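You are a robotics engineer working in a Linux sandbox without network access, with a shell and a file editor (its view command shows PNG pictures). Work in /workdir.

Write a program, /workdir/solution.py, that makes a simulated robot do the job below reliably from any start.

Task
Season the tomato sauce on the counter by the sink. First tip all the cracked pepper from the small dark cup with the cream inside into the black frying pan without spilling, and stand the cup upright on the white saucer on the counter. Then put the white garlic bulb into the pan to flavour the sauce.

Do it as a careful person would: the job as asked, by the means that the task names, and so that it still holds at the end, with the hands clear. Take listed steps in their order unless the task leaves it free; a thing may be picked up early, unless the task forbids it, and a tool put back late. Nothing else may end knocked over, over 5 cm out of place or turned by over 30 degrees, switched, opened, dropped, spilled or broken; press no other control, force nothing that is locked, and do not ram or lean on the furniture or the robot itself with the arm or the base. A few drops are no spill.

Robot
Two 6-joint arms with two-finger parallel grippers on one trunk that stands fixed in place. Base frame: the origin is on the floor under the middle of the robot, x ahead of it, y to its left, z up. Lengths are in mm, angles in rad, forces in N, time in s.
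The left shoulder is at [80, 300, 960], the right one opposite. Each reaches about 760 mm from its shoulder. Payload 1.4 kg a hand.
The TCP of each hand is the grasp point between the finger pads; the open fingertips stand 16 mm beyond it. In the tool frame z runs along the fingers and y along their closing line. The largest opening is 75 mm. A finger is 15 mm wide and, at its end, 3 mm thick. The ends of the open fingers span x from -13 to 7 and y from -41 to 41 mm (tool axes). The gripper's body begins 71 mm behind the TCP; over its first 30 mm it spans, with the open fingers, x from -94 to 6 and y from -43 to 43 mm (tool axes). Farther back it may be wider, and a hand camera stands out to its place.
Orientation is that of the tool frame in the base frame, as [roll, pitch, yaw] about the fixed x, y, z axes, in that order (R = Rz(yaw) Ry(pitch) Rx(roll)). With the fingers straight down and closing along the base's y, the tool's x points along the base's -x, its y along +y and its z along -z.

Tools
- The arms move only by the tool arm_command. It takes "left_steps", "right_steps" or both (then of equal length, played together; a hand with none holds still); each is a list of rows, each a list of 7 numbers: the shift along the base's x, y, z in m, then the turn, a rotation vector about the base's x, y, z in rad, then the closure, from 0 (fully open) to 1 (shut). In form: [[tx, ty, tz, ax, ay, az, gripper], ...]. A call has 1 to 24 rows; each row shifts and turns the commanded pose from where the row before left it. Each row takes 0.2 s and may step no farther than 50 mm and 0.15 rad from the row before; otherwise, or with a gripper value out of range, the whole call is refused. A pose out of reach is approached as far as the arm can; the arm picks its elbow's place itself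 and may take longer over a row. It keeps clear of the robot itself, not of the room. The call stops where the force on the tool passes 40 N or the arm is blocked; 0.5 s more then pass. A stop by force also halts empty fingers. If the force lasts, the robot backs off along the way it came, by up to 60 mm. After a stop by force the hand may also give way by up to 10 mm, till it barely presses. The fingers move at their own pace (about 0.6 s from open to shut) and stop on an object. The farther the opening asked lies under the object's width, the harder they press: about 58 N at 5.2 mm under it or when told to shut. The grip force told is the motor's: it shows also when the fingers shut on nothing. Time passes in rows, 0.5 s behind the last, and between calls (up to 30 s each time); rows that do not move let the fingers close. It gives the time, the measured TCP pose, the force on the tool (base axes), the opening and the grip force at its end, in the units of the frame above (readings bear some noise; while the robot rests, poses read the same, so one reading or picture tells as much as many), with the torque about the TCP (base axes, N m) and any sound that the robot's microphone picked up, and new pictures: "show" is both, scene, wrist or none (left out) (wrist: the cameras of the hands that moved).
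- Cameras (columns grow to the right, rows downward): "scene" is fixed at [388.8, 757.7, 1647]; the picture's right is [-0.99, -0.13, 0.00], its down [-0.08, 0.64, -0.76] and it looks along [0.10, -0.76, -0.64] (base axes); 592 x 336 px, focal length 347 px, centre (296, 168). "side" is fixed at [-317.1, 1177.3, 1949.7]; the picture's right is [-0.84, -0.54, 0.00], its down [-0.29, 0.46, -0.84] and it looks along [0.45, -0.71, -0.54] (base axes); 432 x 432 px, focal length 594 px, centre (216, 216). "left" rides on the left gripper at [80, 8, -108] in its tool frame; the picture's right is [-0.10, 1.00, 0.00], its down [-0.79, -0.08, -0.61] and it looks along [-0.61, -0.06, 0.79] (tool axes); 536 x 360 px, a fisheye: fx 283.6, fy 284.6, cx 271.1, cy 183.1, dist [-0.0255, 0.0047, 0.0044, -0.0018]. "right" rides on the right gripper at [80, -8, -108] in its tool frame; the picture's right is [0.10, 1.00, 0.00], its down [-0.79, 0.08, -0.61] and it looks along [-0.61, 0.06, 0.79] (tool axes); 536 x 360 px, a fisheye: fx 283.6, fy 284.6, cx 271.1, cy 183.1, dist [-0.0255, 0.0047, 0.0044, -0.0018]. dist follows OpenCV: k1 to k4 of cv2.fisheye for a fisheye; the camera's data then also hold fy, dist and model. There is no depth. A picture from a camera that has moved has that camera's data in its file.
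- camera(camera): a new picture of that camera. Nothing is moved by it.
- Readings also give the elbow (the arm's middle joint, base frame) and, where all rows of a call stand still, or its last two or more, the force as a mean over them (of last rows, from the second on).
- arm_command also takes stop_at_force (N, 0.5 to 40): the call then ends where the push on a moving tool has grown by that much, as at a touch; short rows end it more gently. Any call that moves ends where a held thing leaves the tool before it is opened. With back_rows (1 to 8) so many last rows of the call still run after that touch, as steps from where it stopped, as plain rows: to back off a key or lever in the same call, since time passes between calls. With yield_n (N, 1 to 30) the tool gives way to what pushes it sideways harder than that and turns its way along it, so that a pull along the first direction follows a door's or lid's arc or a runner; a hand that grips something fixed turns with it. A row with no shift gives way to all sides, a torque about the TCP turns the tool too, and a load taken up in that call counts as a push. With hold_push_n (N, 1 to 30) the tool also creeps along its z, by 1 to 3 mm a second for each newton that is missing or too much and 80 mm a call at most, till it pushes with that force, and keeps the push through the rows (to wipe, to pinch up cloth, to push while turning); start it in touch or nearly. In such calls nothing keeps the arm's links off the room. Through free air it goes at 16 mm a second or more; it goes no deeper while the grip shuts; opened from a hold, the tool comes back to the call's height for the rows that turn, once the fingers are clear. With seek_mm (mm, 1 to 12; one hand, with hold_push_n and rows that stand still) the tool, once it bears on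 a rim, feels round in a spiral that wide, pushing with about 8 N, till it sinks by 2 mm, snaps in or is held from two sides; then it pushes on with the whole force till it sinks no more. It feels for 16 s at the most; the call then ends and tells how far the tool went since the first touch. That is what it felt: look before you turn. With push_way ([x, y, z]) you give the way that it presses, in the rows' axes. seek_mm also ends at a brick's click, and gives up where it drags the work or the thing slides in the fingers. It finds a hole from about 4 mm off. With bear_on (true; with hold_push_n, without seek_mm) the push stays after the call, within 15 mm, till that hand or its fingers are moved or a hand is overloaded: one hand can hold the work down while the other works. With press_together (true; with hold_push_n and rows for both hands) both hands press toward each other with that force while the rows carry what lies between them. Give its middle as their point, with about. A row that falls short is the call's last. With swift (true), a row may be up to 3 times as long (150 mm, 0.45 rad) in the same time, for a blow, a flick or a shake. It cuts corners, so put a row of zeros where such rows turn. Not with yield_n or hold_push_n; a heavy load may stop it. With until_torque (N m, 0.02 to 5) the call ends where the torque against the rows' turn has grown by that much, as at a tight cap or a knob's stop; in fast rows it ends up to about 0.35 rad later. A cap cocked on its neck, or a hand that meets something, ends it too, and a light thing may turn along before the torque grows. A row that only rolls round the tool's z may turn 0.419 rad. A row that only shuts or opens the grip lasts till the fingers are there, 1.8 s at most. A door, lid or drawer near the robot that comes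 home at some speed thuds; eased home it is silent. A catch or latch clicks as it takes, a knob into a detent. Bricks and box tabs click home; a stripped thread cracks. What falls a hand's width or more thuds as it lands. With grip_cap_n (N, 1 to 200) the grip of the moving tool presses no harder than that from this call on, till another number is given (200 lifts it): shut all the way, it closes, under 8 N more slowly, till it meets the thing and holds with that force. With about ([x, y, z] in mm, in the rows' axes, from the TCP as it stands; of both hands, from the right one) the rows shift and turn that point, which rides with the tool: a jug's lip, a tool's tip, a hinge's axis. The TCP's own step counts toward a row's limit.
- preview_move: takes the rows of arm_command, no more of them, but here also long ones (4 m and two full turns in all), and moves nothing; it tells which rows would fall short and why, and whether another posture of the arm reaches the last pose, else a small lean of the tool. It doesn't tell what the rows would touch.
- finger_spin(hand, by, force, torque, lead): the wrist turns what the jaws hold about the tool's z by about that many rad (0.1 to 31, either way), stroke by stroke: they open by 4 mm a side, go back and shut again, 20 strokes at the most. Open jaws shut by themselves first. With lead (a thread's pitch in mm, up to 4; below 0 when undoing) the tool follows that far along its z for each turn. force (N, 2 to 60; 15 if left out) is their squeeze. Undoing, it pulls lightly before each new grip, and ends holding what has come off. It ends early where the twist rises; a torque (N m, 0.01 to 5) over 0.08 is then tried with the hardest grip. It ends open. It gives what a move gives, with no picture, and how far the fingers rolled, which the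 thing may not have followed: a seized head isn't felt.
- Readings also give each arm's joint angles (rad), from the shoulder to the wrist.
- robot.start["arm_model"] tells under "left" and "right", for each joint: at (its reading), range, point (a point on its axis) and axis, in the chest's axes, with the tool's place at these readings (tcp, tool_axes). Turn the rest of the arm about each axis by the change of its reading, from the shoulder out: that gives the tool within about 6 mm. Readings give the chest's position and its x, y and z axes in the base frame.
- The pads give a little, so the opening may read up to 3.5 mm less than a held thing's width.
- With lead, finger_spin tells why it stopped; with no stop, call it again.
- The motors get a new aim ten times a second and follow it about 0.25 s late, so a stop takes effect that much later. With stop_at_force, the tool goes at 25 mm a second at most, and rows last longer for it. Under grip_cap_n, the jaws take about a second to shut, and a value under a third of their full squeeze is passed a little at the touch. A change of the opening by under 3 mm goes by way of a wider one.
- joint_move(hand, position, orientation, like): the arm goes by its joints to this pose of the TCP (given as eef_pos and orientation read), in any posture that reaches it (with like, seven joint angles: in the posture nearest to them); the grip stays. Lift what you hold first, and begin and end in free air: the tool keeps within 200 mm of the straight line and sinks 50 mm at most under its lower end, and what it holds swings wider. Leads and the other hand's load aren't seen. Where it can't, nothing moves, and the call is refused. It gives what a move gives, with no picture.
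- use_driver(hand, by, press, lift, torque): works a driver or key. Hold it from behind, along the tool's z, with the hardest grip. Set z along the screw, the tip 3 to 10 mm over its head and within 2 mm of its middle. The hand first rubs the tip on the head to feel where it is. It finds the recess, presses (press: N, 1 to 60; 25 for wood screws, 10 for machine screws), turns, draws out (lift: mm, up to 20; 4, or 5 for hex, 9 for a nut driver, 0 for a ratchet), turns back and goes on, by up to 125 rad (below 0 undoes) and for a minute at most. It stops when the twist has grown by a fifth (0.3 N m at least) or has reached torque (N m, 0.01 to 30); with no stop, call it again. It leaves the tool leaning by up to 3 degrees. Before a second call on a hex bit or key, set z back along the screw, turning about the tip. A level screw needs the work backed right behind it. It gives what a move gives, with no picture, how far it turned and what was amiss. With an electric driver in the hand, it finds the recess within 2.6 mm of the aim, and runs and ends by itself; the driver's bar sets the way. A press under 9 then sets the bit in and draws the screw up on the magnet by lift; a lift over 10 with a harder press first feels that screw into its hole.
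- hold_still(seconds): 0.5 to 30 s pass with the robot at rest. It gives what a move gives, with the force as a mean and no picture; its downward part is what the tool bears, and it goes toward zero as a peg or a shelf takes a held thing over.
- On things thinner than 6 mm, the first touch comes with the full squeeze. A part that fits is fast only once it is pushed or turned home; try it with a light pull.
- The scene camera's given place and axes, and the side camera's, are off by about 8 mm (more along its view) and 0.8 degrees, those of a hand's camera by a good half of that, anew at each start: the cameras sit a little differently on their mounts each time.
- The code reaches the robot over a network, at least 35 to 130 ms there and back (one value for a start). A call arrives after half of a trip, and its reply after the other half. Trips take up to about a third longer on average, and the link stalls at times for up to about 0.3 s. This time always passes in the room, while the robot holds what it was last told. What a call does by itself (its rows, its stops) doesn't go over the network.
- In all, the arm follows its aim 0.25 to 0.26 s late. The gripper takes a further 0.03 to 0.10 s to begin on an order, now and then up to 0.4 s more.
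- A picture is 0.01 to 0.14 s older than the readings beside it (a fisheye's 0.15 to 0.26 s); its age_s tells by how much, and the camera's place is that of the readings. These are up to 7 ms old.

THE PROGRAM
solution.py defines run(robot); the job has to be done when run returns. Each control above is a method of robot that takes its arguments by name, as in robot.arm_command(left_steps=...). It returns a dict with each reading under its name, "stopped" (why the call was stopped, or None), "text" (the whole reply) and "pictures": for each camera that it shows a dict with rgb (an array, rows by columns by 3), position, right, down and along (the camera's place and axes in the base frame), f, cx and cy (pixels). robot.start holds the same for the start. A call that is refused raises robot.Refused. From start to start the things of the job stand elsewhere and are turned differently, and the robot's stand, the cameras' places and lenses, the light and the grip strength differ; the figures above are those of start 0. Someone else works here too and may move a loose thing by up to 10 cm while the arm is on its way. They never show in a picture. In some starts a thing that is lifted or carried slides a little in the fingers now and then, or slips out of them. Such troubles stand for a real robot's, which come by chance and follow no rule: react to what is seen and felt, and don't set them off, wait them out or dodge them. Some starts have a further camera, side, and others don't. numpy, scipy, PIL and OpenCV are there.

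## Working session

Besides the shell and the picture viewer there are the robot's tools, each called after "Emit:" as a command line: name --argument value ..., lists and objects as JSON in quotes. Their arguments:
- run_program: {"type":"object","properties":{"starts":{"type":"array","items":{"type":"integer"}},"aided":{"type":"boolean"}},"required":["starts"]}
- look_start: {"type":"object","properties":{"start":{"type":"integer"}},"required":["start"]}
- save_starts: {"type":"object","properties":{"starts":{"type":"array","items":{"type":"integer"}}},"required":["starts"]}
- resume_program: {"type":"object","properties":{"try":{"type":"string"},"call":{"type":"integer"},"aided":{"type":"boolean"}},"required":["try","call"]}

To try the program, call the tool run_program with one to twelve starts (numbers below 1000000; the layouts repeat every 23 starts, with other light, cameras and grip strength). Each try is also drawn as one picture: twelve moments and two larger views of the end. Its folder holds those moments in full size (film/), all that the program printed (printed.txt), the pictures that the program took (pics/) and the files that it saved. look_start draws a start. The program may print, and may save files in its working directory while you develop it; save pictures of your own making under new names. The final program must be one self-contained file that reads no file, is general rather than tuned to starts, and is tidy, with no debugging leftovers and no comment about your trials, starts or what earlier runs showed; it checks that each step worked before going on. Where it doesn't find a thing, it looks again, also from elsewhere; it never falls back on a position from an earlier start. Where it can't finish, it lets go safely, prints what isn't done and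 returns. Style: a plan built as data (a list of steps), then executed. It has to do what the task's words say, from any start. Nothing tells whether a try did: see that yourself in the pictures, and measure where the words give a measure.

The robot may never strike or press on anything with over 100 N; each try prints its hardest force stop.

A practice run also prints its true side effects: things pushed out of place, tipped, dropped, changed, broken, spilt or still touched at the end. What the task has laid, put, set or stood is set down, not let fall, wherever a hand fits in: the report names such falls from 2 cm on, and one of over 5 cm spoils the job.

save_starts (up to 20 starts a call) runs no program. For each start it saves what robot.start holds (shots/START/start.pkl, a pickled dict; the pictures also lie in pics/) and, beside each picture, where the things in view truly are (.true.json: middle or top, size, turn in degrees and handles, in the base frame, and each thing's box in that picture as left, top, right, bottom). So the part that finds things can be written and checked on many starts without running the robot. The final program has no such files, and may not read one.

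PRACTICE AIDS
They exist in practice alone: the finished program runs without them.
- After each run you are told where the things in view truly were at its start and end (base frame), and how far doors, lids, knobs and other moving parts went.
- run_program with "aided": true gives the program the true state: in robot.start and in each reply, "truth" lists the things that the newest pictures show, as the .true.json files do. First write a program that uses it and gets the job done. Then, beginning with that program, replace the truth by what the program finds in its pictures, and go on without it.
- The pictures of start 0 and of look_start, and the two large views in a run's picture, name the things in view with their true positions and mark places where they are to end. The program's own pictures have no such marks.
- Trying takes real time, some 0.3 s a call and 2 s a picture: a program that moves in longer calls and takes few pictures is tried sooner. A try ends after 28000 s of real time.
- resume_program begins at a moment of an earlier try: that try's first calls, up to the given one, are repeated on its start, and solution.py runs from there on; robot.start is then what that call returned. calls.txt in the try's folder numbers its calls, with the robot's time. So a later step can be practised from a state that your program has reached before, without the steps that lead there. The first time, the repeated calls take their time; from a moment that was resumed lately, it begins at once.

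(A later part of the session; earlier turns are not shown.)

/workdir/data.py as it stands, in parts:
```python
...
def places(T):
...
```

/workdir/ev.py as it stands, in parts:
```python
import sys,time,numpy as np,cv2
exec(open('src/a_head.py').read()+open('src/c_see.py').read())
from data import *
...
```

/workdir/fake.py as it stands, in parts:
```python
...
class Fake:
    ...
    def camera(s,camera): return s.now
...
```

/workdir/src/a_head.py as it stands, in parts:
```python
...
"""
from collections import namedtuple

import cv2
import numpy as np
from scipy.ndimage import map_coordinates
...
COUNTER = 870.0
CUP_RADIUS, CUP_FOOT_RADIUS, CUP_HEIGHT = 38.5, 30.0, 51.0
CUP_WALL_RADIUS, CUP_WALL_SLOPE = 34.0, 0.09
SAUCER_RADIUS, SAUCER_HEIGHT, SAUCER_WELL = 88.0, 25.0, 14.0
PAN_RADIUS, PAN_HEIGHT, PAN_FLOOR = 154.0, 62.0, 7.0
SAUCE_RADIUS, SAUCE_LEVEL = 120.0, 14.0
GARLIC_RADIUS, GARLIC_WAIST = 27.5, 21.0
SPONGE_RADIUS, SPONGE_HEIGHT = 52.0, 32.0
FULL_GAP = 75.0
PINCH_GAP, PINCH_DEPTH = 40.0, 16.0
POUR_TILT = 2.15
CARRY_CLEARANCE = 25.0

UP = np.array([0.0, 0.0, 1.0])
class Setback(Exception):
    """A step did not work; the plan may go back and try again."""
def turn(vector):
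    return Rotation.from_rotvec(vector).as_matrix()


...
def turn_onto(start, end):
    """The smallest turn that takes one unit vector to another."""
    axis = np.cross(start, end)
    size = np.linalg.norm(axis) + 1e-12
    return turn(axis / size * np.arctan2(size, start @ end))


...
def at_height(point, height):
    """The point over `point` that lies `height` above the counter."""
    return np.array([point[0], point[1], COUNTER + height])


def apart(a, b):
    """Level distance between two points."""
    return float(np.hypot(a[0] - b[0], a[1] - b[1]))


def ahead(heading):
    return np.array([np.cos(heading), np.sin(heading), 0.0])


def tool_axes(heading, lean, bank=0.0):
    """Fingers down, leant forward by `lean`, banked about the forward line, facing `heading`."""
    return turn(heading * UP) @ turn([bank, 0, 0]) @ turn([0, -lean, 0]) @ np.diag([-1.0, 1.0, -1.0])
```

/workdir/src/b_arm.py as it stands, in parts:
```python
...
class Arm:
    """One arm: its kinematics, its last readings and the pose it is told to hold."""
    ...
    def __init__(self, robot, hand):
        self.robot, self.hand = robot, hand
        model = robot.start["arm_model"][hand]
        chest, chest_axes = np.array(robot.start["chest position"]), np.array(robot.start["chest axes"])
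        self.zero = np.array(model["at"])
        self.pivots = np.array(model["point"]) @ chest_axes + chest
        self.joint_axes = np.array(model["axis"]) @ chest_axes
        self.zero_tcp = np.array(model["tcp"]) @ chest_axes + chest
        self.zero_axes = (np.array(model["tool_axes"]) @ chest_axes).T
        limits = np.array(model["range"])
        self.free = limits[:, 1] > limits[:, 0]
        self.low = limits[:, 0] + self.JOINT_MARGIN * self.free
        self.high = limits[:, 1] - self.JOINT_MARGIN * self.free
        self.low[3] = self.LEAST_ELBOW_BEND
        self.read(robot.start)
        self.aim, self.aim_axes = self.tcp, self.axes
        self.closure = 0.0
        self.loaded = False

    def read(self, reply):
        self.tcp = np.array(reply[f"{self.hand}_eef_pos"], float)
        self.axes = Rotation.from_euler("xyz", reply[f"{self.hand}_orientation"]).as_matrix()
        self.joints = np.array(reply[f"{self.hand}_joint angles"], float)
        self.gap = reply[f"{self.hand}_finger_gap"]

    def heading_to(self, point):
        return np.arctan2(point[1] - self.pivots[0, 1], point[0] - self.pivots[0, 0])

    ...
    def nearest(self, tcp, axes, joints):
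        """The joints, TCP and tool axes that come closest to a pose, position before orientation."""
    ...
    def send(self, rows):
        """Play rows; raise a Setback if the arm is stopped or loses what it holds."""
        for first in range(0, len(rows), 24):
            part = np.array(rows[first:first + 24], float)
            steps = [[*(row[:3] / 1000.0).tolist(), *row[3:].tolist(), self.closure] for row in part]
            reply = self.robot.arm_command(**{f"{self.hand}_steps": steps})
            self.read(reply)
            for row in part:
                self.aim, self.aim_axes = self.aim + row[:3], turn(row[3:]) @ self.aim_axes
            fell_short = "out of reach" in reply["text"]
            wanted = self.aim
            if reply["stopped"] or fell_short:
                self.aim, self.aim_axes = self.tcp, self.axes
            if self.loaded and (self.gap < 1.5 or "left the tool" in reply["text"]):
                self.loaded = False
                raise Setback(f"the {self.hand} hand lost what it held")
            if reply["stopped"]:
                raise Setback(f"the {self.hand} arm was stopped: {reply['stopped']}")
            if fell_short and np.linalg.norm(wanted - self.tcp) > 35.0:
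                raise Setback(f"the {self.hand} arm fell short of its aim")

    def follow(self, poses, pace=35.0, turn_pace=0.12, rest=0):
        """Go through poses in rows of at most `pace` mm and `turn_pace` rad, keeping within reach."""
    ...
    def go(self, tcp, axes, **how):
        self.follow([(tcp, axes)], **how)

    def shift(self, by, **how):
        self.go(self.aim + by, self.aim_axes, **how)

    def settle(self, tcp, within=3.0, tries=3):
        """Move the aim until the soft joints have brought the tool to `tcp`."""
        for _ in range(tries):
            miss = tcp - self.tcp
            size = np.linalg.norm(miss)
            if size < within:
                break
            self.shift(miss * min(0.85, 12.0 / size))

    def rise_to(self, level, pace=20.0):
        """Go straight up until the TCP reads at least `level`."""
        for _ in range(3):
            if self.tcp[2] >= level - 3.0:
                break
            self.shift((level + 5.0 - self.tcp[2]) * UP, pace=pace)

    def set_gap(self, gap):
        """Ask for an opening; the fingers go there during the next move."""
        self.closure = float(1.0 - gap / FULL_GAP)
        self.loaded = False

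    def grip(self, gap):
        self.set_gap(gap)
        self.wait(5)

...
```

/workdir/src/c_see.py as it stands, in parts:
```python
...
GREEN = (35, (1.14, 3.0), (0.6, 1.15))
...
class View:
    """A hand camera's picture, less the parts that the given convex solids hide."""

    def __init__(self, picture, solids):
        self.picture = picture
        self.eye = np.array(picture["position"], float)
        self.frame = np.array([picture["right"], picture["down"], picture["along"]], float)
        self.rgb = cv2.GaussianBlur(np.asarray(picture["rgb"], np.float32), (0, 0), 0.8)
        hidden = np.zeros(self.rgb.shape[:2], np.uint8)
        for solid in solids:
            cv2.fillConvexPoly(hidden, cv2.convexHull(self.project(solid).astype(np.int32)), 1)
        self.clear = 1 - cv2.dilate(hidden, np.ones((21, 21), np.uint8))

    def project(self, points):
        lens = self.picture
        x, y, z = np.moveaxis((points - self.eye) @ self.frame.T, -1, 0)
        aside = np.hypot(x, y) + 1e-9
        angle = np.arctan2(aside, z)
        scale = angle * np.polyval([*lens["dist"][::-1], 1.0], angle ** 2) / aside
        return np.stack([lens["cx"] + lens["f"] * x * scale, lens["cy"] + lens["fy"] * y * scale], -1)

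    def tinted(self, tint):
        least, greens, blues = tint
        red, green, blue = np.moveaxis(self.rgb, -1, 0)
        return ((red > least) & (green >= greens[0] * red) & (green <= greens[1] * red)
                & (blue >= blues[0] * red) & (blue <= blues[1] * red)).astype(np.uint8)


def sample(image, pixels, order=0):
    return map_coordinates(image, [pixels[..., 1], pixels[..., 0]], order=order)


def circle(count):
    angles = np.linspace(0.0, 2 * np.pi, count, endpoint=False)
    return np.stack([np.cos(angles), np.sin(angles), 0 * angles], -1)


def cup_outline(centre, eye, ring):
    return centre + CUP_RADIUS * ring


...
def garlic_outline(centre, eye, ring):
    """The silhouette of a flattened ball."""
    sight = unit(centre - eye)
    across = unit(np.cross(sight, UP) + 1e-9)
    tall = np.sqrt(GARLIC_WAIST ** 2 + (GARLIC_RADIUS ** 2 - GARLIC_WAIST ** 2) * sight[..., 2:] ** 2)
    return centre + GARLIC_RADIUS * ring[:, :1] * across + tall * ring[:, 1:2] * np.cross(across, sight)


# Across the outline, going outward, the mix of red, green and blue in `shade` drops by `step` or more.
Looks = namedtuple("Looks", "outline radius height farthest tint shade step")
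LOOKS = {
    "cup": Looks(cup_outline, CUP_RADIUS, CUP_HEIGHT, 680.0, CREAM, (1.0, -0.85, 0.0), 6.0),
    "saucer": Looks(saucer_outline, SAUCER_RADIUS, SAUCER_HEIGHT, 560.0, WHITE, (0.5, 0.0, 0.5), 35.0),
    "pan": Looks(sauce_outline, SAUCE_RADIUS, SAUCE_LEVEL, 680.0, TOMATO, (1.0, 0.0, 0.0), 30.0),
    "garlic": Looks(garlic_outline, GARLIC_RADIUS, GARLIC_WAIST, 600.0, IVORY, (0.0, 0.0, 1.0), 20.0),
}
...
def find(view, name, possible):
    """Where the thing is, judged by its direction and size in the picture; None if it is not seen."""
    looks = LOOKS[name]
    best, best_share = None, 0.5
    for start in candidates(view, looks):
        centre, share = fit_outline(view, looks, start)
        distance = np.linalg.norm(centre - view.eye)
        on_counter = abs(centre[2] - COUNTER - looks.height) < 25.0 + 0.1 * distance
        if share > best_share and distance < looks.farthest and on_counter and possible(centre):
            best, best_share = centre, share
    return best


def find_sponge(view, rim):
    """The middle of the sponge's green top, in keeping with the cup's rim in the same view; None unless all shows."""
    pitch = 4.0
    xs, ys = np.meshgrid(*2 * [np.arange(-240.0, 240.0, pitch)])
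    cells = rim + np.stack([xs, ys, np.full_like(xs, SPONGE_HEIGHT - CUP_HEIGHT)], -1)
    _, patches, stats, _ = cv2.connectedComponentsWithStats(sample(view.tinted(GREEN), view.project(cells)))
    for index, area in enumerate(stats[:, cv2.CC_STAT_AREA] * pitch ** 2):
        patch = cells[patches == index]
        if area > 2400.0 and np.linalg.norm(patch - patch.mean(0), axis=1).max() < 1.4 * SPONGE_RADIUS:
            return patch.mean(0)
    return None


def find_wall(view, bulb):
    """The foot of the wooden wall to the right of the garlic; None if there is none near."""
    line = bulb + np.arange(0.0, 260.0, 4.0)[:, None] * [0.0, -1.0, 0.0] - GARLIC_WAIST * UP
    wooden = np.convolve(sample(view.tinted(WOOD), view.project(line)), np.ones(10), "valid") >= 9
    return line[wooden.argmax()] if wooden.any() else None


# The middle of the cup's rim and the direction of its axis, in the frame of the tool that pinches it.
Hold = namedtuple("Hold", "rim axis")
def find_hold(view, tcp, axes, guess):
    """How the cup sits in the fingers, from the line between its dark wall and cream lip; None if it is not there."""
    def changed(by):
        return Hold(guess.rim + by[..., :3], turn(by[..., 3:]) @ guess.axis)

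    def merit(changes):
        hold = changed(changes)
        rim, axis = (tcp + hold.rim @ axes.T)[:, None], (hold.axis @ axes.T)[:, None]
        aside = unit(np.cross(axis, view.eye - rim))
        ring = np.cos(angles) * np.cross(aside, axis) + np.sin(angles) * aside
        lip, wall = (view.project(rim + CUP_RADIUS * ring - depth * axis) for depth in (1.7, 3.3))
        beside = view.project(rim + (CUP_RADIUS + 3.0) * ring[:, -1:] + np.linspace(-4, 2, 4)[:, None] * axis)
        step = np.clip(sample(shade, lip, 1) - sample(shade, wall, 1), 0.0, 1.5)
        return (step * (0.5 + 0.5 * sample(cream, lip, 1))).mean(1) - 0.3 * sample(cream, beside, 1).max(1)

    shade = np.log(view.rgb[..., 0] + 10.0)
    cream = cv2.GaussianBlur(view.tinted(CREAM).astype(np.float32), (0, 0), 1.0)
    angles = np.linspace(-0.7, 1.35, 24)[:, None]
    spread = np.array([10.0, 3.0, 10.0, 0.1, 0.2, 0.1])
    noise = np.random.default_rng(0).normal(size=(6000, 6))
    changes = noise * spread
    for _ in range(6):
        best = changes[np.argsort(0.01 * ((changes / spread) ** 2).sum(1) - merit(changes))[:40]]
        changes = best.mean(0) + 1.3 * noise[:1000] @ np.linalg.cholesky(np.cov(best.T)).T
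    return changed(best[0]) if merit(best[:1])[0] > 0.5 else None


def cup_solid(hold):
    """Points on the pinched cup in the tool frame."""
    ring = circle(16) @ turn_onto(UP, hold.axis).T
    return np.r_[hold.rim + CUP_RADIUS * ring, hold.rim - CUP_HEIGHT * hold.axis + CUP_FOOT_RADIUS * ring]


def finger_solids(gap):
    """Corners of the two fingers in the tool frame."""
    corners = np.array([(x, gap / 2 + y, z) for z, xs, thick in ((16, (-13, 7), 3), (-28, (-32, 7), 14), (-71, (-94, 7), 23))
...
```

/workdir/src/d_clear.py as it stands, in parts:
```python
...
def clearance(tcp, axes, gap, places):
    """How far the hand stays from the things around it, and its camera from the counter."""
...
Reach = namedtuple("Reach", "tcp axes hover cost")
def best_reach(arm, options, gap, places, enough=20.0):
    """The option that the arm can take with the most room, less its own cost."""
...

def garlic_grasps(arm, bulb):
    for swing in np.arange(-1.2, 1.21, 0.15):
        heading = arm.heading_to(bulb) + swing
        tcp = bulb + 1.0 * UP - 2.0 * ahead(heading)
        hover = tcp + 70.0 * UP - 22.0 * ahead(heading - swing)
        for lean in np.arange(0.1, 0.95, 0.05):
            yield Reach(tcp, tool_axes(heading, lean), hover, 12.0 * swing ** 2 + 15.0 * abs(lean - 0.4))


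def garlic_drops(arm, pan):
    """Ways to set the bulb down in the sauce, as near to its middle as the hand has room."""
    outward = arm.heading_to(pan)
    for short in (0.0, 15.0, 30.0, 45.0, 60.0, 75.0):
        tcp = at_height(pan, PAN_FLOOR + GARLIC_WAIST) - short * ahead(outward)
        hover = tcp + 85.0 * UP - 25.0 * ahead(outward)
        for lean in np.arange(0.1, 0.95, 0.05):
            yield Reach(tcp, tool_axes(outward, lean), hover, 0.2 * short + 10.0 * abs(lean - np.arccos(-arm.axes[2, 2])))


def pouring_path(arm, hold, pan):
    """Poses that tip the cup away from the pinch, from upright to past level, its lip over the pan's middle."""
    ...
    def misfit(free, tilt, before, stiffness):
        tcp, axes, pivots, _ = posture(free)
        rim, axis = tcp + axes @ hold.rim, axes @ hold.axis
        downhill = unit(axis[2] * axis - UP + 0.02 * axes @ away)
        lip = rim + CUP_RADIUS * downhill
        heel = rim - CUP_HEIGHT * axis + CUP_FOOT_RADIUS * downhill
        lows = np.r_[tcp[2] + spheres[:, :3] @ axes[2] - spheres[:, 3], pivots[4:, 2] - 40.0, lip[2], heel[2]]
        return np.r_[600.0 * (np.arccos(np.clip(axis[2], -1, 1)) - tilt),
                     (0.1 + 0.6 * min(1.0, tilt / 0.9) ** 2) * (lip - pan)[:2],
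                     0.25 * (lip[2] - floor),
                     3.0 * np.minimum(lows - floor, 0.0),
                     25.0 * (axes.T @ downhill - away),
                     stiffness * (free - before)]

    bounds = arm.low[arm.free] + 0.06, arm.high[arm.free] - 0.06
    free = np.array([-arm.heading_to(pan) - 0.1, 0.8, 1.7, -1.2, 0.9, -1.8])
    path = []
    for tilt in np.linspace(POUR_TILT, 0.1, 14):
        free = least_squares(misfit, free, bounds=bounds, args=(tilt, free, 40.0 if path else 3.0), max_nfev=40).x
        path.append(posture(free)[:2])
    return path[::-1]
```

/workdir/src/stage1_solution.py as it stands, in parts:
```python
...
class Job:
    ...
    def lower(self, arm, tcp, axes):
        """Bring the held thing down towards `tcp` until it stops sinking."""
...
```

```bash
cd /workdir && cp -r src src_v1 && python - <<'E'
s=open('src/c_see.py').read()
s=s.replace('''    """A hand camera's picture, less the parts that the given convex solids hide."""

    def __init__(self, picture, solids):''','''    """A hand camera's picture, and which parts of it are clear of things known to be in the way."""

    def __init__(self, picture):''')
s=s.replace('''        hidden = np.zeros(self.rgb.shape[:2], np.uint8)
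        for solid in solids:
            cv2.fillConvexPoly(hidden, cv2.convexHull(self.project(solid).astype(np.int32)), 1)
        self.clear = 1 - cv2.dilate(hidden, np.ones((21, 21), np.uint8))
''','''        self.clear = np.ones(self.rgb.shape[:2], np.uint8)

    def hide(self, solid):
        hull = cv2.convexHull(self.project(solid).astype(np.int32))
        cv2.fillConvexPoly(self.clear, hull, 0)
        cv2.polylines(self.clear, [hull], True, 0, 20)
''')
i=s.index('def find_sponge'); j=s.index('def find_wall')
s=s[:i]+'''def find_sponge(view, rim):
    """The middle of the sponge's green top; None if it does not lie near the cup."""
    xs, ys = np.meshgrid(*2 * [np.arange(-260.0, 260.0, 4.0)])
    cells = rim + np.stack([xs, ys, np.full_like(xs, SPONGE_HEIGHT - CUP_HEIGHT)], -1)
    green = cv2.erode(sample(view.tinted(GREEN), view.project(cells)), np.ones((3, 3), np.uint8))
    patch = cells[green > 0]
    if len(patch) < 25 or np.ptp(patch, axis=0).max() > 3.0 * SPONGE_RADIUS:
        return None
    return (patch.min(0) + patch.max(0)) / 2


'''+s[j:]
s=s.replace('''# The middle of the cup's rim and''','''def pepper_share(view, rim):
    """How much of the cup's floor, as far as it shows, is covered with dark grains."""
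    floor = rim - CUP_DEPTH * UP + (np.arange(3.0, 22.0, 1.5)[:, None, None] * circle(90)).reshape(-1, 3)
    through = view.eye + (floor - view.eye) * (rim[2] - view.eye[2]) / (floor[0, 2] - view.eye[2])
    pixels = view.project(floor[np.linalg.norm(through - rim, axis=1) < CUP_WALL_RADIUS - 2.0])
    lining = np.median(sample(view.rgb[..., 0], view.project(rim + (CUP_WALL_RADIUS - 3.0) * circle(60))))
    return float((sample(view.rgb[..., 0], pixels) < 0.45 * lining)[sample(view.clear, pixels) > 0].sum() / (len(pixels) + 1))


# The middle of the cup's rim and''')
s=s.replace('np.linalg.cholesky(np.cov(best.T))','np.linalg.cholesky(np.cov(best.T) + 1e-9 * np.eye(6))').replace('[0] > 0.5 else None','[0] > 0.45 else None')
s=s.replace('''Looks = namedtuple("Looks", "outline radius height farthest tint shade step")''','''Looks = namedtuple("Looks", "outline radius height farthest tint shade step share")''')
s=s.replace('0.0), 6.0),','0.0), 6.0, 0.5),').replace('0.5), 35.0),','0.5), 35.0, 0.45),').replace('0.0), 30.0),','0.0), 30.0, 0.4),').replace('1.0), 20.0),','1.0), 20.0, 0.5),').replace('best, best_share = None, 0.5','best, best_share = None, looks.share')
s=s.replace('''# Across the outline, going outward, the mix of red, green and blue in `shade` drops by `step` or more.''','''# Going outward across at least `share` of the outline, the mix of red, green and blue in `shade` drops by `step`.''')
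open('src/c_see.py','w').write(s)

s=open('src/a_head.py').read()
s=s.replace('CUP_RADIUS, CUP_FOOT_RADIUS, CUP_HEIGHT = 38.5, 30.0, 51.0','CUP_RADIUS, CUP_FOOT_RADIUS, CUP_HEIGHT, CUP_DEPTH = 38.5, 30.0, 51.0, 45.0')
open('src/a_head.py','w').write(s)
s=open('src/c_see.py').read().replace('return centre + CUP_RADIUS * ring','return centre + (CUP_RADIUS + 1.0) * ring'); open('src/c_see.py','w').write(s)

s=open('src/b_arm.py').read()
s=s.replace('''        self.closure = 0.0
        self.loaded = False''','''        self.closure = 0.0
        self.load = None''')
s=s.replace('''            if self.loaded and (self.gap < 1.5 or "left the tool" in reply["text"]):
                self.loaded = False
                raise Setback(f"the {self.hand} hand lost what it held")''','''            if self.load and (self.gap < 1.5 or "left the tool" in (reply["stopped"] or "")):
                lost, self.load = self.load, None
                raise Setback(f"the {lost} slipped out of the fingers")''')
s=s.replace('''        self.closure = float(1.0 - gap / FULL_GAP)
        self.loaded = False''','''        self.closure = float(max(0.0, 1.0 - gap / FULL_GAP))
        self.load = None''')
s=s.replace('''    def set_gap(self, gap):''','''    def lower(self, tcp, axes):
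        """Bring the held thing down towards `tcp`, and on until it stops sinking."""
        self.go(tcp + 18.0 * UP, axes, pace=15.0)
        stalls = 0
        for _ in range(14):
            before = self.tcp[2]
            self.shift(np.r_[0.5 * (tcp - self.tcp)[:2], -5.0])
            stalls = stalls + 1 if before - self.tcp[2] < 1.8 else 0
            if stalls >= 2:
                return
        raise Setback(f"nothing was felt under the {self.load}")

    def set_gap(self, gap):''')
open('src/b_arm.py','w').write(s)

s=open('src/d_clear.py').read()
s=s.replace('''def garlic_grasps(arm, bulb):''','''def upright_axes(hold, heading):
    """The tool axes that keep the pinched cup upright while the fingers face `heading`."""
    axes = tool_axes(0.0, 0.78)
    axes = turn_onto(axes @ hold.axis, UP) @ axes
    return turn((heading - np.arctan2(-axes[0, 1], axes[1, 1])) * UP) @ axes


def cup_stands(hold, arm, saucer):
    """Ways to stand the cup in the saucer's well, a little short because the hand creeps on at the touch."""
    outward = arm.heading_to(saucer)
    rim = saucer + (SAUCER_WELL - SAUCER_HEIGHT + CUP_HEIGHT) * UP - 5.0 * ahead(outward)
    for swing in np.arange(-0.6, 0.61, 0.15):
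        for tilt in np.arange(-0.3, 0.31, 0.1):
            axes = turn(tilt * ahead(outward + np.pi / 2)) @ upright_axes(hold, outward + swing)
            tcp = rim - axes @ hold.rim
            yield Reach(tcp, axes, tcp + 45.0 * UP, 8.0 * abs(swing) + 100.0 * abs(tilt))


def garlic_grasps(arm, bulb):''')
s=s.replace('''    """Ways to set the bulb down in the sauce, as near to its middle as the hand has room."""''','''    """Ways to set the bulb down in the sauce, on this side of the pepper in its middle."""''')
s=s.replace('''    for short in (0.0, 15.0, 30.0, 45.0, 60.0, 75.0):
        tcp = at_height(pan, PAN_FLOOR + GARLIC_WAIST) - short * ahead(outward)''','''    picked_lean = np.arccos(-arm.axes[2, 2])
    for short in (0.0, 15.0, 30.0, 45.0, 60.0, 75.0):
        tcp = at_height(pan, SAUCE_LEVEL + GARLIC_WAIST) - short * ahead(outward)''')
s=s.replace('0.2 * short + 10.0 * abs(lean - np.arccos(-arm.axes[2, 2])))','0.2 * abs(short - 45.0) + 10.0 * abs(lean - picked_lean))')
s=s.replace('''def garlic_drops''','''def garlic_rests''')
s=s.replace('''(0.1 + 0.6 * min(1.0, tilt / 0.9) ** 2) * (lip - pan)[:2],''','''(0.1 + 0.6 * min(1.0, tilt / 0.9) ** 2) * (lip + 15.0 * away - pan)[:2],''')
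open('src/d_clear.py','w').write(s)
E
cat > src/e_job.py <<'E'

# ---------------------------------------------------------------- the job

SAG = 12.0 * UP

# Poses from which a hand's camera overlooks the counter: TCP, heading and lean.
LOOKOUTS = {
    "left": [((340, 250, 1090), -0.2, 0.45), ((470, 180, 1090), -0.2, 0.65),
             ((300, 300, 1060), 0.15, 0.2), ((460, 320, 1080), 0.15, 0.6), ((350, 110, 1080), -0.5, 0.25)],
    "right": [((330, -220, 1090), 0.15, 0.55), ((440, -150, 1100), 0.25, 0.6),
              ((300, -210, 1060), 0.0, 0.2), ((440, -200, 1090), -0.15, 0.45)],
}

PEPPER_IN = "the pepper is in the pan"
CUP_STOOD = "the cup stands on the saucer"
GARLIC_IN = "the garlic is in the pan"
GOALS = PEPPER_IN, CUP_STOOD, GARLIC_IN
CUP_HELD, GARLIC_HELD = "the cup is held", "the garlic is held"


class Job:
    """What is known of the room, what is done, and the steps that the plan is made of."""

    def __init__(self, robot):
        self.robot = robot
        self.arms = {hand: Arm(robot, hand) for hand in ("left", "right")}
        self.left, self.right = self.arms["left"], self.arms["right"]
        self.places = {}
        self.picked_at = {}
        self.hold = None
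        self.done = set()

    def facts(self):
        return self.done | {f"the {arm.load} is held" for arm in self.arms.values() if arm.load}

    def view(self, arm):
        """A new picture from the hand's camera; it also shows whether the cup has slid in the fingers."""
        view = View(self.robot.camera(camera=arm.hand)["pictures"][arm.hand])
        solids = finger_solids(arm.gap)
        if arm.load == "cup":
            self.hold = find_hold(view, arm.tcp, arm.axes, self.hold) or self.hold
            solids.append(cup_solid(self.hold))
        for solid in solids:
            view.hide(arm.tcp + solid @ arm.axes.T)
        if arm.load == "garlic":
            view.hide(garlic_outline(arm.tcp, view.eye, circle(16)))
        return view

    def possible(self, name, place):
        """A thing stays near where it was last seen, and the garlic is not a part of the crockery."""
        if name in self.places and apart(place, self.places[name]) > 160.0:
            return False
        crockery = [other for other in ("cup", "saucer") if other in self.places]
        return name != "garlic" or all(apart(place, self.places[other]) > LOOKS[other].radius for other in crockery)

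    def note(self, view, name):
        """Remember where the thing and its neighbour are in this view; tells whether the thing was seen."""
        place = find(view, name, partial(self.possible, name))
        if place is None:
            return False
        self.places[name] = place
        if name == "cup":
            view.hide(cup_solid(Hold(place, UP)))
        if name in NEIGHBOURS and NEIGHBOURS[name][0] not in self.places:
            neighbour, finder = NEIGHBOURS[name]
            beside = finder(view, place)
            if beside is not None:
                self.places[neighbour] = beside
        return True

    def expect(self, view, *names):
        for name in names:
            if not self.note(view, name):
                raise Setback(f"the {name} is not seen where it was expected")

    def to_lookout(self, arm, index=0):
        tcp, heading, lean = LOOKOUTS[arm.hand][index]
        if np.linalg.norm(arm.aim - tcp) > 5.0:
            arm.rise_to(COUNTER + (150.0 if arm.load else 120.0), pace=35.0)
            arm.go(np.array(tcp, float), tool_axes(heading, lean), rest=2)

    def locate(self, hand, *names):
        """Find things afresh: from this hand's lookouts, then from those of the other hand if it is empty."""
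        missing = list(names)
        for name in names:
            self.places.pop(name, None)
        helpers = [arm for arm in self.arms.values() if arm.hand != hand and not arm.load]
        for arm in [self.arms[hand], *helpers]:
            for index in range(len(LOOKOUTS[arm.hand])):
                self.to_lookout(arm, index)
                view = self.view(arm)
                missing = [name for name in missing if not self.note(view, name)]
                if not missing:
                    break
            self.to_lookout(arm)
            if not missing:
                return
        raise Setback(f"the {' and the '.join(missing)} cannot be found")

    def hover(self, arm, name, options, gap):
        """Hover by the thing until it is seen where it was expected; gives the way down to it."""
        for _ in range(4):
            expected = self.places[name]
            around = {other: place for other, place in self.places.items() if other != (arm.load or name)}
            reach = best_reach(arm, options(arm, expected), gap, around)
            arm.travel(reach.hover, reach.axes)
            self.expect(self.view(arm), name)
            moved = self.places[name] - expected
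            if apart(self.places[name], expected) < 25.0:
                return reach._replace(tcp=reach.tcp + moved, hover=reach.hover + moved)
        raise Setback(f"the {name} is not seen twice in one place")

    def take(self, arm, name, options, gap, widths):
        """Close the fingers on the thing and make sure by their opening that they have it."""
        arm.set_gap(gap)
        reach = self.picked_at[name] = self.hover(arm, name, options, gap)
        above = reach.tcp + 45.0 * UP + 0.3 * (reach.hover - reach.tcp) * [1, 1, 0]
        arm.follow([(above, reach.axes), (reach.tcp, reach.axes)], pace=15.0)
        arm.settle(reach.tcp)
        arm.grip(0.0)
        if not widths[0] < arm.gap < widths[1]:
            raise Setback(f"the fingers missed the {name}")
        arm.load = name

    def lift(self, arm, hanging):
        """Raise a load that hangs so far below the TCP until it clears the pan's rim."""
        height = PAN_HEIGHT + CARRY_CLEARANCE + hanging
        back = -30.0 * ahead(arm.heading_to(arm.tcp))
        stops = arm.aim + 35.0 * UP + 0.2 * back, at_height(arm.aim + back, height) + SAG
        arm.follow([(stop, arm.aim_axes) for stop in stops], pace=18.0, rest=1)
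        arm.rise_to(COUNTER + height)

    def set_down(self, arm, reach):
        """Lower the load until it rests, let go of it and come up."""
        arm.lower(reach.tcp, reach.axes)
        name, place = arm.load, arm.tcp
        self.places[name] = place + arm.axes @ self.hold.rim if name == "cup" else place
        arm.grip(arm.gap + 25.0)
        arm.go(arm.tcp + 65.0 * UP - 10.0 * ahead(arm.heading_to(place)), reach.axes, pace=18.0)

    def pick_cup(self):
        arm = self.left
        self.take(arm, "cup", cup_pinches, PINCH_GAP, (2.0, 22.0))
        self.hold = Hold(arm.axes.T @ (self.places["cup"] - arm.tcp), arm.axes.T @ UP)
        self.view(arm)
        depth = self.hold.rim @ self.hold.axis
        if depth < 3.0:
            arm.load = None
            raise Setback("the fingers have only the cup's lip")
        self.lift(arm, CUP_HEIGHT - depth)

    def pour(self):
        arm, pan = self.left, self.places["pan"]
        path = [(tcp + SAG, axes) for tcp, axes in pouring_path(arm, self.hold, pan)]
        tilts = [np.arccos((axes @ self.hold.axis)[2]) for _, axes in path]
        brink = int(np.searchsorted(tilts, HOLDING_TILT))
        arm.go(*path[0], pace=28.0, turn_pace=0.1)
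        arm.follow(path[1:brink], pace=25.0, rest=1)
        if not self.note(self.view(self.right), "pan") or apart(self.places["pan"], pan) > 35.0:
            arm.follow(path[brink - 2::-1], pace=25.0)
            raise Setback("the pan is not seen under the cup")
        arm.follow(path[brink:], pace=20.0, turn_pace=0.035, rest=4)
        reached = np.arccos((arm.axes @ self.hold.axis)[2])
        if reached > POUR_TILT - 0.2:
            self.done.add(PEPPER_IN)
        arm.follow(path[-2::-1])
        if PEPPER_IN not in self.done:
            raise Setback("the cup did not tip far enough")

    def stand_cup(self):
        arm, saucer = self.left, self.places.get("saucer")
        arm.rise_to(COUNTER + 130.0)
        if saucer is not None:
            heading = arm.heading_to(saucer)
            beside = at_height(saucer, 170.0) - 70.0 * ahead(heading) - 40.0 * ahead(heading + np.pi / 2)
            arm.go(beside, upright_axes(self.hold, heading), rest=2)
        if saucer is None or not self.note(self.view(arm), "saucer"):
            self.locate("left", "saucer")
        self.set_down(arm, self.hover(arm, "saucer", partial(cup_stands, self.hold), PINCH_GAP))

    def check_cup(self):
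        """Look into the cup from above: it has to be empty and upright near the saucer's middle."""
        arm, saucer = self.left, self.places["saucer"]
        heading = arm.heading_to(saucer)
        arm.set_gap(FULL_GAP)
        arm.go(at_height(saucer, 145.0) + 5.0 * ahead(heading), tool_axes(heading, 0.12), rest=2)
        view = self.view(arm)
        self.expect(view, "cup", "saucer")
        if pepper_share(view, self.places["cup"]) > 0.1:
            self.done.discard(PEPPER_IN)
            raise Setback("some pepper is left in the cup")
        if apart(self.places["cup"], self.places["saucer"]) > 25.0:
            raise Setback("the cup stands off the saucer's middle")
        self.done.add(CUP_STOOD)

    def pick_garlic(self):
        self.take(self.right, "garlic", garlic_grasps, FULL_GAP, (35.0, 68.0))
        self.lift(self.right, GARLIC_WAIST)

    def add_garlic(self):
        self.set_down(self.right, self.hover(self.right, "pan", garlic_rests, FULL_GAP))

    def check_garlic(self):
        self.locate("right", "pan", "garlic")
        if apart(self.places["garlic"], self.places["pan"]) > SAUCE_RADIUS:
            raise Setback("the garlic does not lie in the sauce")
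        self.done.add(GARLIC_IN)

    def clear(self, hand):
        self.to_lookout(self.arms[hand])

    def regroup(self):
        """After a setback: free any empty fingers and come straight up."""
        for arm in self.arms.values():
            with suppress(Setback):
                if not arm.load and arm.closure == 1.0:
                    arm.grip(arm.gap + 25.0)
                arm.rise_to(COUNTER + 130.0)
            if not arm.load:
                arm.set_gap(FULL_GAP)

    def put_back(self, hand):
        """Set whatever the hand still holds down where it was picked up."""
        arm = self.arms[hand]
        if arm.load:
            reach = self.picked_at[arm.load]
            arm.travel(reach.hover, reach.axes)
            self.set_down(arm, reach)


# ---------------------------------------------------------------- the plan

# A step is skipped while any fact in `unless` holds, so after a setback the plan can be run again from its top.
Step = namedtuple("Step", "name action arguments unless")

PLAN = [
    Step("find the cup and the saucer", Job.locate, ("left", "cup", "saucer"), {CUP_HELD, CUP_STOOD}),
    Step("find the pan", Job.locate, ("right", "pan"), {CUP_HELD, CUP_STOOD}),
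    Step("pick up the cup", Job.pick_cup, (), {CUP_HELD, CUP_STOOD}),
    Step("find the pan again", Job.locate, ("right", "pan"), {PEPPER_IN}),
    Step("tip the pepper into the pan", Job.pour, (), {PEPPER_IN}),
    Step("stand the cup on the saucer", Job.stand_cup, (), {CUP_STOOD}),
    Step("check the cup", Job.check_cup, (), {CUP_STOOD}),
    Step("take the left hand clear", Job.clear, ("left",), set()),
    Step("find the pan and the garlic", Job.locate, ("right", "pan", "garlic"), {GARLIC_HELD, GARLIC_IN}),
    Step("pick up the garlic", Job.pick_garlic, (), {GARLIC_HELD, GARLIC_IN}),
    Step("put the garlic into the pan", Job.add_garlic, (), {GARLIC_IN}),
    Step("check the garlic", Job.check_garlic, (), {GARLIC_IN}),
    Step("take the right hand clear", Job.clear, ("right",), set()),
]

WAY_OUT = [
    Step("put the cup back", Job.put_back, ("left",), set()),
    Step("take the left hand clear", Job.clear, ("left",), set()),
    Step("put the garlic back", Job.put_back, ("right",), set()),
    Step("take the right hand clear", Job.clear, ("right",), set()),
]

ATTEMPTS = 8


def execute(job, steps):
    """Take the steps in order; tells whether all of them worked."""
    for step in steps:
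        if step.unless & job.facts():
            continue
        try:
            step.action(job, *step.arguments)
        except (Setback, job.robot.Refused) as trouble:
            print(f"Could not {step.name}: {trouble}.")
            job.regroup()
            return False
    return True


def run(robot):
    job = Job(robot)
    if not any(execute(job, PLAN) for _ in range(ATTEMPTS)):
        for step in WAY_OUT:
            execute(job, [step])
    for goal in GOALS:
        print(f"{'Done' if goal in job.done else 'NOT done'}: {goal}.")
E
python - <<'E'
s=open('/workdir/src/a_head.py').read().replace('from collections import namedtuple\n','from collections import namedtuple\nfrom contextlib import suppress\nfrom functools import partial\n'); open('/workdir/src/a_head.py','w').write(s)
s=open('/workdir/src/c_see.py').read().replace('def pepper_share','NEIGHBOURS = {"cup": ("sponge", find_sponge), "garlic": ("wall", find_wall)}\n\n\ndef pepper_share'); open('/workdir/src/c_see.py','w').write(s)
s=open('/workdir/src/b_arm.py').read().replace('''    def settle(self''','''    def travel(self, tcp, axes):
        """Go to a pose and come to rest there, coming down late so that a load clears what lies between."""
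        over = self.aim + 0.8 * (tcp - self.aim)
        over[2] = max(tcp[2], min(self.aim[2], tcp[2] + 50.0))
        self.follow([(over, axes), (tcp, axes)], pace=28.0 if self.load else 35.0, rest=2)

    def settle(self'''); open('/workdir/src/b_arm.py','w').write(s)
E
```

```text
(no output)
```

```bash
cd /workdir && python - <<'E'
s=open('src/e_job.py').read()
s=s.replace('''CUP_HELD, GARLIC_HELD = "the cup is held", "the garlic is held"
''','''CUP_HELD, GARLIC_HELD = "the cup is held", "the garlic is held"
SAUCER_FOUND, PAN_FOUND = "the saucer is found", "the pan is found"
''')
s=s.replace('''        return self.done | {f"the {arm.load} is held" for arm in self.arms.values() if arm.load}
''','''        held = {f"the {arm.load} is held" for arm in self.arms.values() if arm.load}
        return self.done | held | {f"the {name} is found" for name in self.places}
''')
s=s.replace('''            if not self.note(view, name):
                raise''','''            if not self.note(view, name):
                del self.places[name]
                raise''')
s=s.replace('''        tilts = [np.arccos((axes @ self.hold.axis)[2]) for _, axes in path]
        brink = int(np.searchsorted(tilts, HOLDING_TILT))
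''','''        brink = int(np.searchsorted(POUR_TILTS, HOLDING_TILT))
''').replace('reached > POUR_TILT - 0.2','reached > EMPTYING_TILT')
i=s.index('    def stand_cup'); j=s.index('    def check_cup')
s=s[:i]+'''    def stand_cup(self):
        arm, saucer = self.left, self.places["saucer"]
        heading = arm.heading_to(saucer)
        beside = at_height(saucer, 170.0) - 70.0 * ahead(heading) - 40.0 * ahead(heading + np.pi / 2)
        arm.go(beside, upright_axes(self.hold, heading), rest=2)
        self.expect(self.view(arm), "saucer")
        self.set_down(arm, self.hover(arm, "saucer", partial(cup_stands, self.hold), PINCH_GAP))

'''+s[j:]
s=s.replace('''    Step("stand the cup on''','''    Step("find the saucer again", Job.locate, ("left", "saucer"), {SAUCER_FOUND, CUP_STOOD}),
    Step("stand the cup on''')
s=s.replace('''    Step("put the garlic into''','''    Step("find the pan again", Job.locate, ("right", "pan"), {PAN_FOUND, GARLIC_IN}),
    Step("put the garlic into''')
open('src/e_job.py','w').write(s)
s=open('src/a_head.py').read().replace('POUR_TILT = 2.15\n','POUR_TILTS = np.linspace(0.1, 2.15, 14)\nHOLDING_TILT, EMPTYING_TILT = 1.25, 1.92\n'); open('src/a_head.py','w').write(s)
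s=open('src/d_clear.py').read().replace('np.linspace(POUR_TILT, 0.1, 14)','POUR_TILTS[::-1]'); open('src/d_clear.py','w').write(s)
E
cat > src/z_dev.py <<'E'


import pickle
class Spy:
    def __init__(s,robot):
        s.r=robot; s.start=robot.start; s.Refused=robot.Refused; s.log=[robot.start]; s.step=''
    def arm_command(s,**k):
        r=s.r.arm_command(**k); s.log.append(dict(r,args=k,step=s.step)); return r
    def camera(s,**k):
        r=s.r.camera(**k); s.log.append(dict(r,args=k,step=s.step,seen={})); return r
def _named(step):
    def act(job,*a):
        job.robot.step=step.action.__name__
        if OVERHEAD and job.robot.step=='pick_cup' and job.places['cup'][0]<600 and not job.picked_at:
            job.robot.step='overhead'; c=job.places['cup']; h=job.left.heading_to(c)
            job.left.go(at_height(c,131.0)+15*ahead(h),tool_axes(h,0.15),rest=2); job.view(job.left); job.robot.step='pick_cup'
        step.action(job,*a)
    return step._replace(action=act)
PLAN=[_named(s) for s in PLAN]
_run=run
def run(robot):
    spy=Spy(robot); G=globals()
    def logged(name,f):
        def g(*a):
            r=f(*a); last=next(l for l in spy.log[::-1] if 'seen' in l)
            last['seen'][a[1] if name=='find' else name]=tuple(r) if name=='find_hold' and r is not None else r; return r
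        return g
    old={n:G[n] for n in('find','find_hold','find_sponge','find_wall','pepper_share')}
    for n,f in old.items(): G[n]=logged(n,f)
    NEIGHBOURS.update(cup=('sponge',find_sponge),garlic=('wall',find_wall))
    try: _run(spy)
    finally: G.update(old); pickle.dump(spy.log,open('log.pkl','wb'))
E
cat > build.sh <<'E'
cat src/a_head.py src/b_arm.py src/c_see.py src/d_clear.py src/e_job.py > solution.py
if [ -n "$1" ]; then cat src/z_dev.py >> solution.py; echo "OVERHEAD=$1" >> solution.py; fi
E
cat > fake.py <<'E'
# kinematic stand-in, to catch coding errors before a real try
import pickle,json,glob,sys,time,numpy as np
import solution as S
from data import places
class Fake:
    class Refused(Exception): pass
    def __init__(s,n,trouble=0):
        s.start=pickle.load(open(f'shots/{n}/start.pkl','rb')); s.rng=np.random.default_rng(n); s.trouble=trouble
        s.P=places({t['name']:t for f in glob.glob(f'shots/{n}/pics/*.true.json') for t in json.load(open(f))['things']})
        s.now=dict(s.start); s.arms={h:S.Arm(s,h) for h in('left','right')}; s.rows=s.pics=s.calls=0; s.held={}
    def camera(s,camera): s.pics+=1; return s.now
    def arm_command(s,**k):
        (key,rows),=k.items(); h=key[:-6]; a=s.arms[h]; s.now=dict(s.now,stopped=None); s.calls+=1; n='cup' if h=='left' else 'garlic'; w=7 if h=='left' else 55
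        assert 1<=len(rows)<=24
        for r in rows:
            assert np.linalg.norm(r[:3])<=.05 and np.linalg.norm(r[3:6])<=.15 and 0<=r[6]<=1
            a.aim=a.aim+np.array(r[:3])*1000; a.aim_axes=S.turn(r[3:6])@a.aim_axes; s.rows+=1
            q,_,_=a.nearest(a.aim,a.aim_axes,a.joints)
            if np.abs(q-a.joints).max()>0.3: print('jump',h,(q-a.joints).round(2))
            a.joints=q
        p=a.aim.copy()
        if r[6]==1 and h not in s.held and np.linalg.norm(s.P[n]-p)<60 and s.now[h+'_finger_gap']>w: s.held[h]=a.aim_axes.T@(s.P[n]-p)
        elif h in s.held:
            c=p+a.aim_axes@s.held[h]; p[2]+=max(0,(934 if h=='left' else 900)-c[2]); s.P[n]=p+a.aim_axes@s.held[h]
            if r[6]<1: del s.held[h]
            elif s.rng.random()<s.trouble/4: del s.held[h]; s.now['stopped']='the held thing left the tool'; s.P[n][2]=921 if h=='left' else 891
        s.now.update({h+'_eef_pos':p,h+'_orientation':S.Rotation.from_matrix(a.aim_axes).as_euler('xyz'),h+'_joint angles':a.joints,h+'_finger_gap':max(75*(1-r[6]),w*(h in s.held))})
        return s.now
br=S.best_reach
def spy(arm,options,gap,places,**k):
    o=br(arm,options,gap,places,**k); z=o.axes[:,2]
    if not f.trouble: print(' |%d,%d'%tuple(o.tcp[:2]),'s%.0f l%.0f c%.0f $%.0f'%(np.degrees(np.arctan2(-o.axes[0,1],o.axes[1,1])-arm.heading_to(o.tcp)),np.degrees(np.arccos(-z[2])),S.clearance(o.tcp,o.axes,gap,places),o.cost),end='')
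    return o
S.best_reach=spy
S.find=lambda v,n,ok: f.P[n].astype(float) if f.rng.random()>=f.trouble else None
S.find_hold=lambda *a:None; S.pepper_share=lambda *a:0
S.find_sponge=lambda *a:f.P['sponge']; S.find_wall=lambda *a:f.P['sponge']-[0,690,0]
S.NEIGHBOURS.update(cup=('sponge',S.find_sponge),garlic=('wall',S.find_wall))
S.print=lambda t: None if t.startswith('Done') else print('\n   ',t,end='')
for n in eval(sys.argv[1]):
    f=Fake(n,*map(float,sys.argv[2:])); t=time.time(); print(n,'w%d'%(f.P['sponge'][1]-690),end=''); S.run(f); print('',f.rows,f.calls,f.pics,round(time.time()-t,1))
E
sh build.sh 1 && python fake.py "range(23)"
```

```text
0 w-410 |646,215 s-3 l40 c21 $2 |463,281 s-5 l40 c6 $0 |533,-310 s26 l29 c8 $4 |513,-116 s0 l26 c23 $0 265 44 13 0.8
1 w-360 |669,241 s-3 l40 c21 $2 |512,291 s-4 l40 c6 $0 |568,-223 s35 l26 c16 $5 |550,-33 s0 l29 c19 $0 268 44 13 0.9
2 w-410 |608,209 s-4 l40 c21 $2 |456,202 s-5 l40 c6 $0 |505,-310 s26 l29 c8 $4 |485,-117 s-0 l26 c23 $0 282 45 14 0.8
3 w-410 |621,207 s-3 l40 c21 $2 |465,258 s-5 l40 c6 $0 |523,-265 s35 l23 c20 $4 |500,-66 s0 l23 c28 $0 261 44 13 0.9
4 w-360 |736,252 s-11 l54 c7 $4 |480,323 s-5 l54 c8 $0 |591,-260 s17 l32 c8 $3 |572,-68 s-0 l29 c19 $0 281 44 13 0.9
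5 w-410 |670,216 s-3 l40 c21 $2 |513,267 s-4 l40 c6 $0 |578,-263 s-0 l23 c20 $0 |549,-56 s0 l26 c23 $0 269 44 13 0.9
6 w-360 |631,262 s40 l45 c25 $6 |451,377 s-5 l45 c7 $0 |557,-260 s17 l32 c8 $3 |538,-69 s0 l26 c23 $1 278 44 13 0.8
7 w-360 |740,258 s-20 l56 c5 $6 |486,352 s-5 l56 c8 $0 |586,-260 s17 l32 c8 $3 |567,-68 s-0 l29 c19 $1 280 44 13 1.0Traceback (most recent call last):
  File "/workdir/fake.py", line 41, in <module>
    f=Fake(n,*map(float,sys.argv[2:])); t=time.time(); print(n,'w%d'%(f.P['sponge'][1]-690),end=''); S.run(f); print('',f.rows,f.calls,f.pics,round(time.time()-t,1))
                                                                      ~~~^^^^^^^^^^
KeyError: 'sponge'
```

```bash
cd /workdir && sed -i "s/^        s.now=dict(s.start); s.arms/        s.P.setdefault('sponge',np.array([750,280,902.]))\n&/" fake.py && python fake.py "range(8,23)"; python fake.py "range(8)" 0.2 | cut -c1-110
```

```text
8 w-410 |604,222 s-4 l40 c21 $2 |420,210 s-5 l40 c6 $0 |468,-302 s26 l32 c10 $5 |449,-111 s0 l26 c23 $1 274 43 14 0.9
9 w-410 |670,208 s-3 l40 c21 $2 |514,259 s-4 l40 c6 $0 |573,-264 s35 l23 c20 $4 |549,-63 s-0 l26 c23 $1 269 44 13 0.8
10 w-410 |547,246 s-4 l43 c21 $1 |386,201 s-6 l43 c6 $0 |432,-310 s26 l29 c8 $4 |413,-120 s0 l26 c23 $0 260 43 14 0.8
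11 w-310 |664,316 s-3 l40 c21 $2 |506,366 s-4 l40 c6 $0 |578,-164 s-0 l23 c20 $0 |540,29 s-0 l34 c26 $5 272 44 13 0.9
12 w-460 |693,123 s-3 l47 c21 $1 |453,260 s-5 l47 c7 $0 |518,-384 s9 l23 c3 $0 |496,-186 s0 l23 c28 $0 269 44 13 0.8
13 w-410 |686,256 s32 l45 c-2 $5 |461,368 s-5 l45 c7 $0 |531,-261 s43 l26 c19 $7 |512,-70 s-0 l26 c23 $0 270 42 13 0.9
14 w-310 |596,328 s-4 l40 c21 $2 |417,303 s-5 l40 c6 $0 |474,-210 s9 l34 c9 $3 |458,-25 s0 l26 c23 $1 273 44 14 0.7
15 w-360 |568,268 s-4 l40 c21 $2 |411,253 s-5 l40 c6 $0 |463,-260 s17 l32 c9 $3 |446,-72 s0 l26 c23 $1 266 45 14 0.8
16 w-410 |638,152 s5 l45 c22 $1 |537,322 s-4 l45 c7 $0 |537,-310 s26 l29 c8 $4 |517,-116 s-0 l26 c23 $0 271 44 13 0.8
17 w-460 |692,102 s6 l47 c22 $2 |467,252 s-5 l47 c7 $0 |590,-359 s-0 l23 c4 $0 |568,-161 s-0 l23 c28 $0 276 44 13 0.9
18 w-360 |631,255 s5 l40 c21 $3 |467,225 s-5 l40 c6 $0 |518,-288 s-0 l23 c1 $0 |499,-96 s0 l23 c28 $0 264 44 13 0.8
19 w-410 |644,210 s-3 l40 c21 $2 |459,202 s-5 l40 c6 $0 |508,-310 s26 l29 c8 $4 |488,-117 s0 l26 c23 $0 262 44 13 0.8
20 w-360 |590,202 s-4 l43 c22 $1 |451,383 s-5 l43 c6 $0 |486,-260 s17 l32 c9 $3 |468,-71 s0 l26 c23 $1 276 45 14 0.8
21 w-360 |725,203 s6 l49 c23 $3 |477,344 s-5 l50 c7 $0 |628,-260 s17 l32 c8 $3 |594,-73 s-0 l32 c28 $3 276 44 13 1.0
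22 w-410 |746,213 s-11 l56 c-4 $5 |474,270 s-5 l57 c8 $0 |537,-310 s26 l29 c8 $4 |517,-116 s-0 l26 c23 $0 270 42 13 0.9
0 w-410
    Could not tip the pepper into the pan: the cup slipped out of the fingers.
    Could not tip the pepper into the pan: the cup slipped out of the fingers. 501 71 30 1.8
1 w-360
    Could not tip the pepper into the pan: the pan is not seen under the cup.
    Could not check the cup: the saucer is not seen where it was expected.
    Could not pick up the cup: the cup slipped out of the fingers.
    Could not check the cup: the cup is not seen where it was expected.
    Could not stand the cup on the saucer: the cup slipped out of the fingers.
    Could not stand the cup on the saucer: the saucer is not seen where it was expected.
    Could not stand the cup on the saucer: the cup slipped out of the fingers.
    Could not check the cup: the saucer is not seen where it was expected.
    NOT done: the cup stands on the saucer.
    NOT done: the garlic is in the pan. 582 95 43 1.8
2 w-410
    Could not pick up the cup: the cup is not seen where it was expected. 377 57 23 1.1
3 w-410
    Could not pick up the cup: the cup is not seen where it was expected.
    Could not pick up the cup: the cup is not seen where it was expected.
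    Could not tip the pepper into the pan: the cup slipped out of the fingers.
    Could not tip the pepper into the pan: the cup slipped out of the fingers. 543 75 33 1.9
4 w-360
    Could not pick up the cup: the cup is not seen where it was expected.
    Could not pick up the cup: the cup is not seen where it was expected. 343 50 19 1.4
5 w-410
    Could not tip the pepper into the pan: the cup slipped out of the fingers.
    Could not stand the cup on the saucer: the saucer is not seen where it was expected.
    Could not stand the cup on the saucer: the saucer is not seen where it was expected.
    Could not find the saucer again: the cup slipped out of the fingers.
    Could not stand the cup on the saucer: the saucer is not seen where it was expected.
    Could not stand the cup on the saucer: the cup slipped out of the fingers. 532 85 37 1.6
6 w-360
    Could not tip the pepper into the pan: the cup slipped out of the fingers.
    Could not pick up the cup: the cup is not seen where it was expected. 375 55 21 1.1
7 w-360
    Could not tip the pepper into the pan: the cup slipped out of the fingers.
    Could not stand the cup on the saucer: the saucer is not seen where it was expected.
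    Could not find the saucer again: the cup slipped out of the fingers.
    Could not stand the cup on the saucer: the cup slipped out of the fingers.
    Could not pick up the cup: the cup is not seen where it was expected.
    Could not check the cup: the cup is not seen where it was expected.
    Could not put the garlic into the pan: the pan is not seen where it was expected.
    Could not put the garlic into the pan: the garlic slipped out of the fingers.
    NOT done: the garlic is in the pan. 603 94 43 1.9
```

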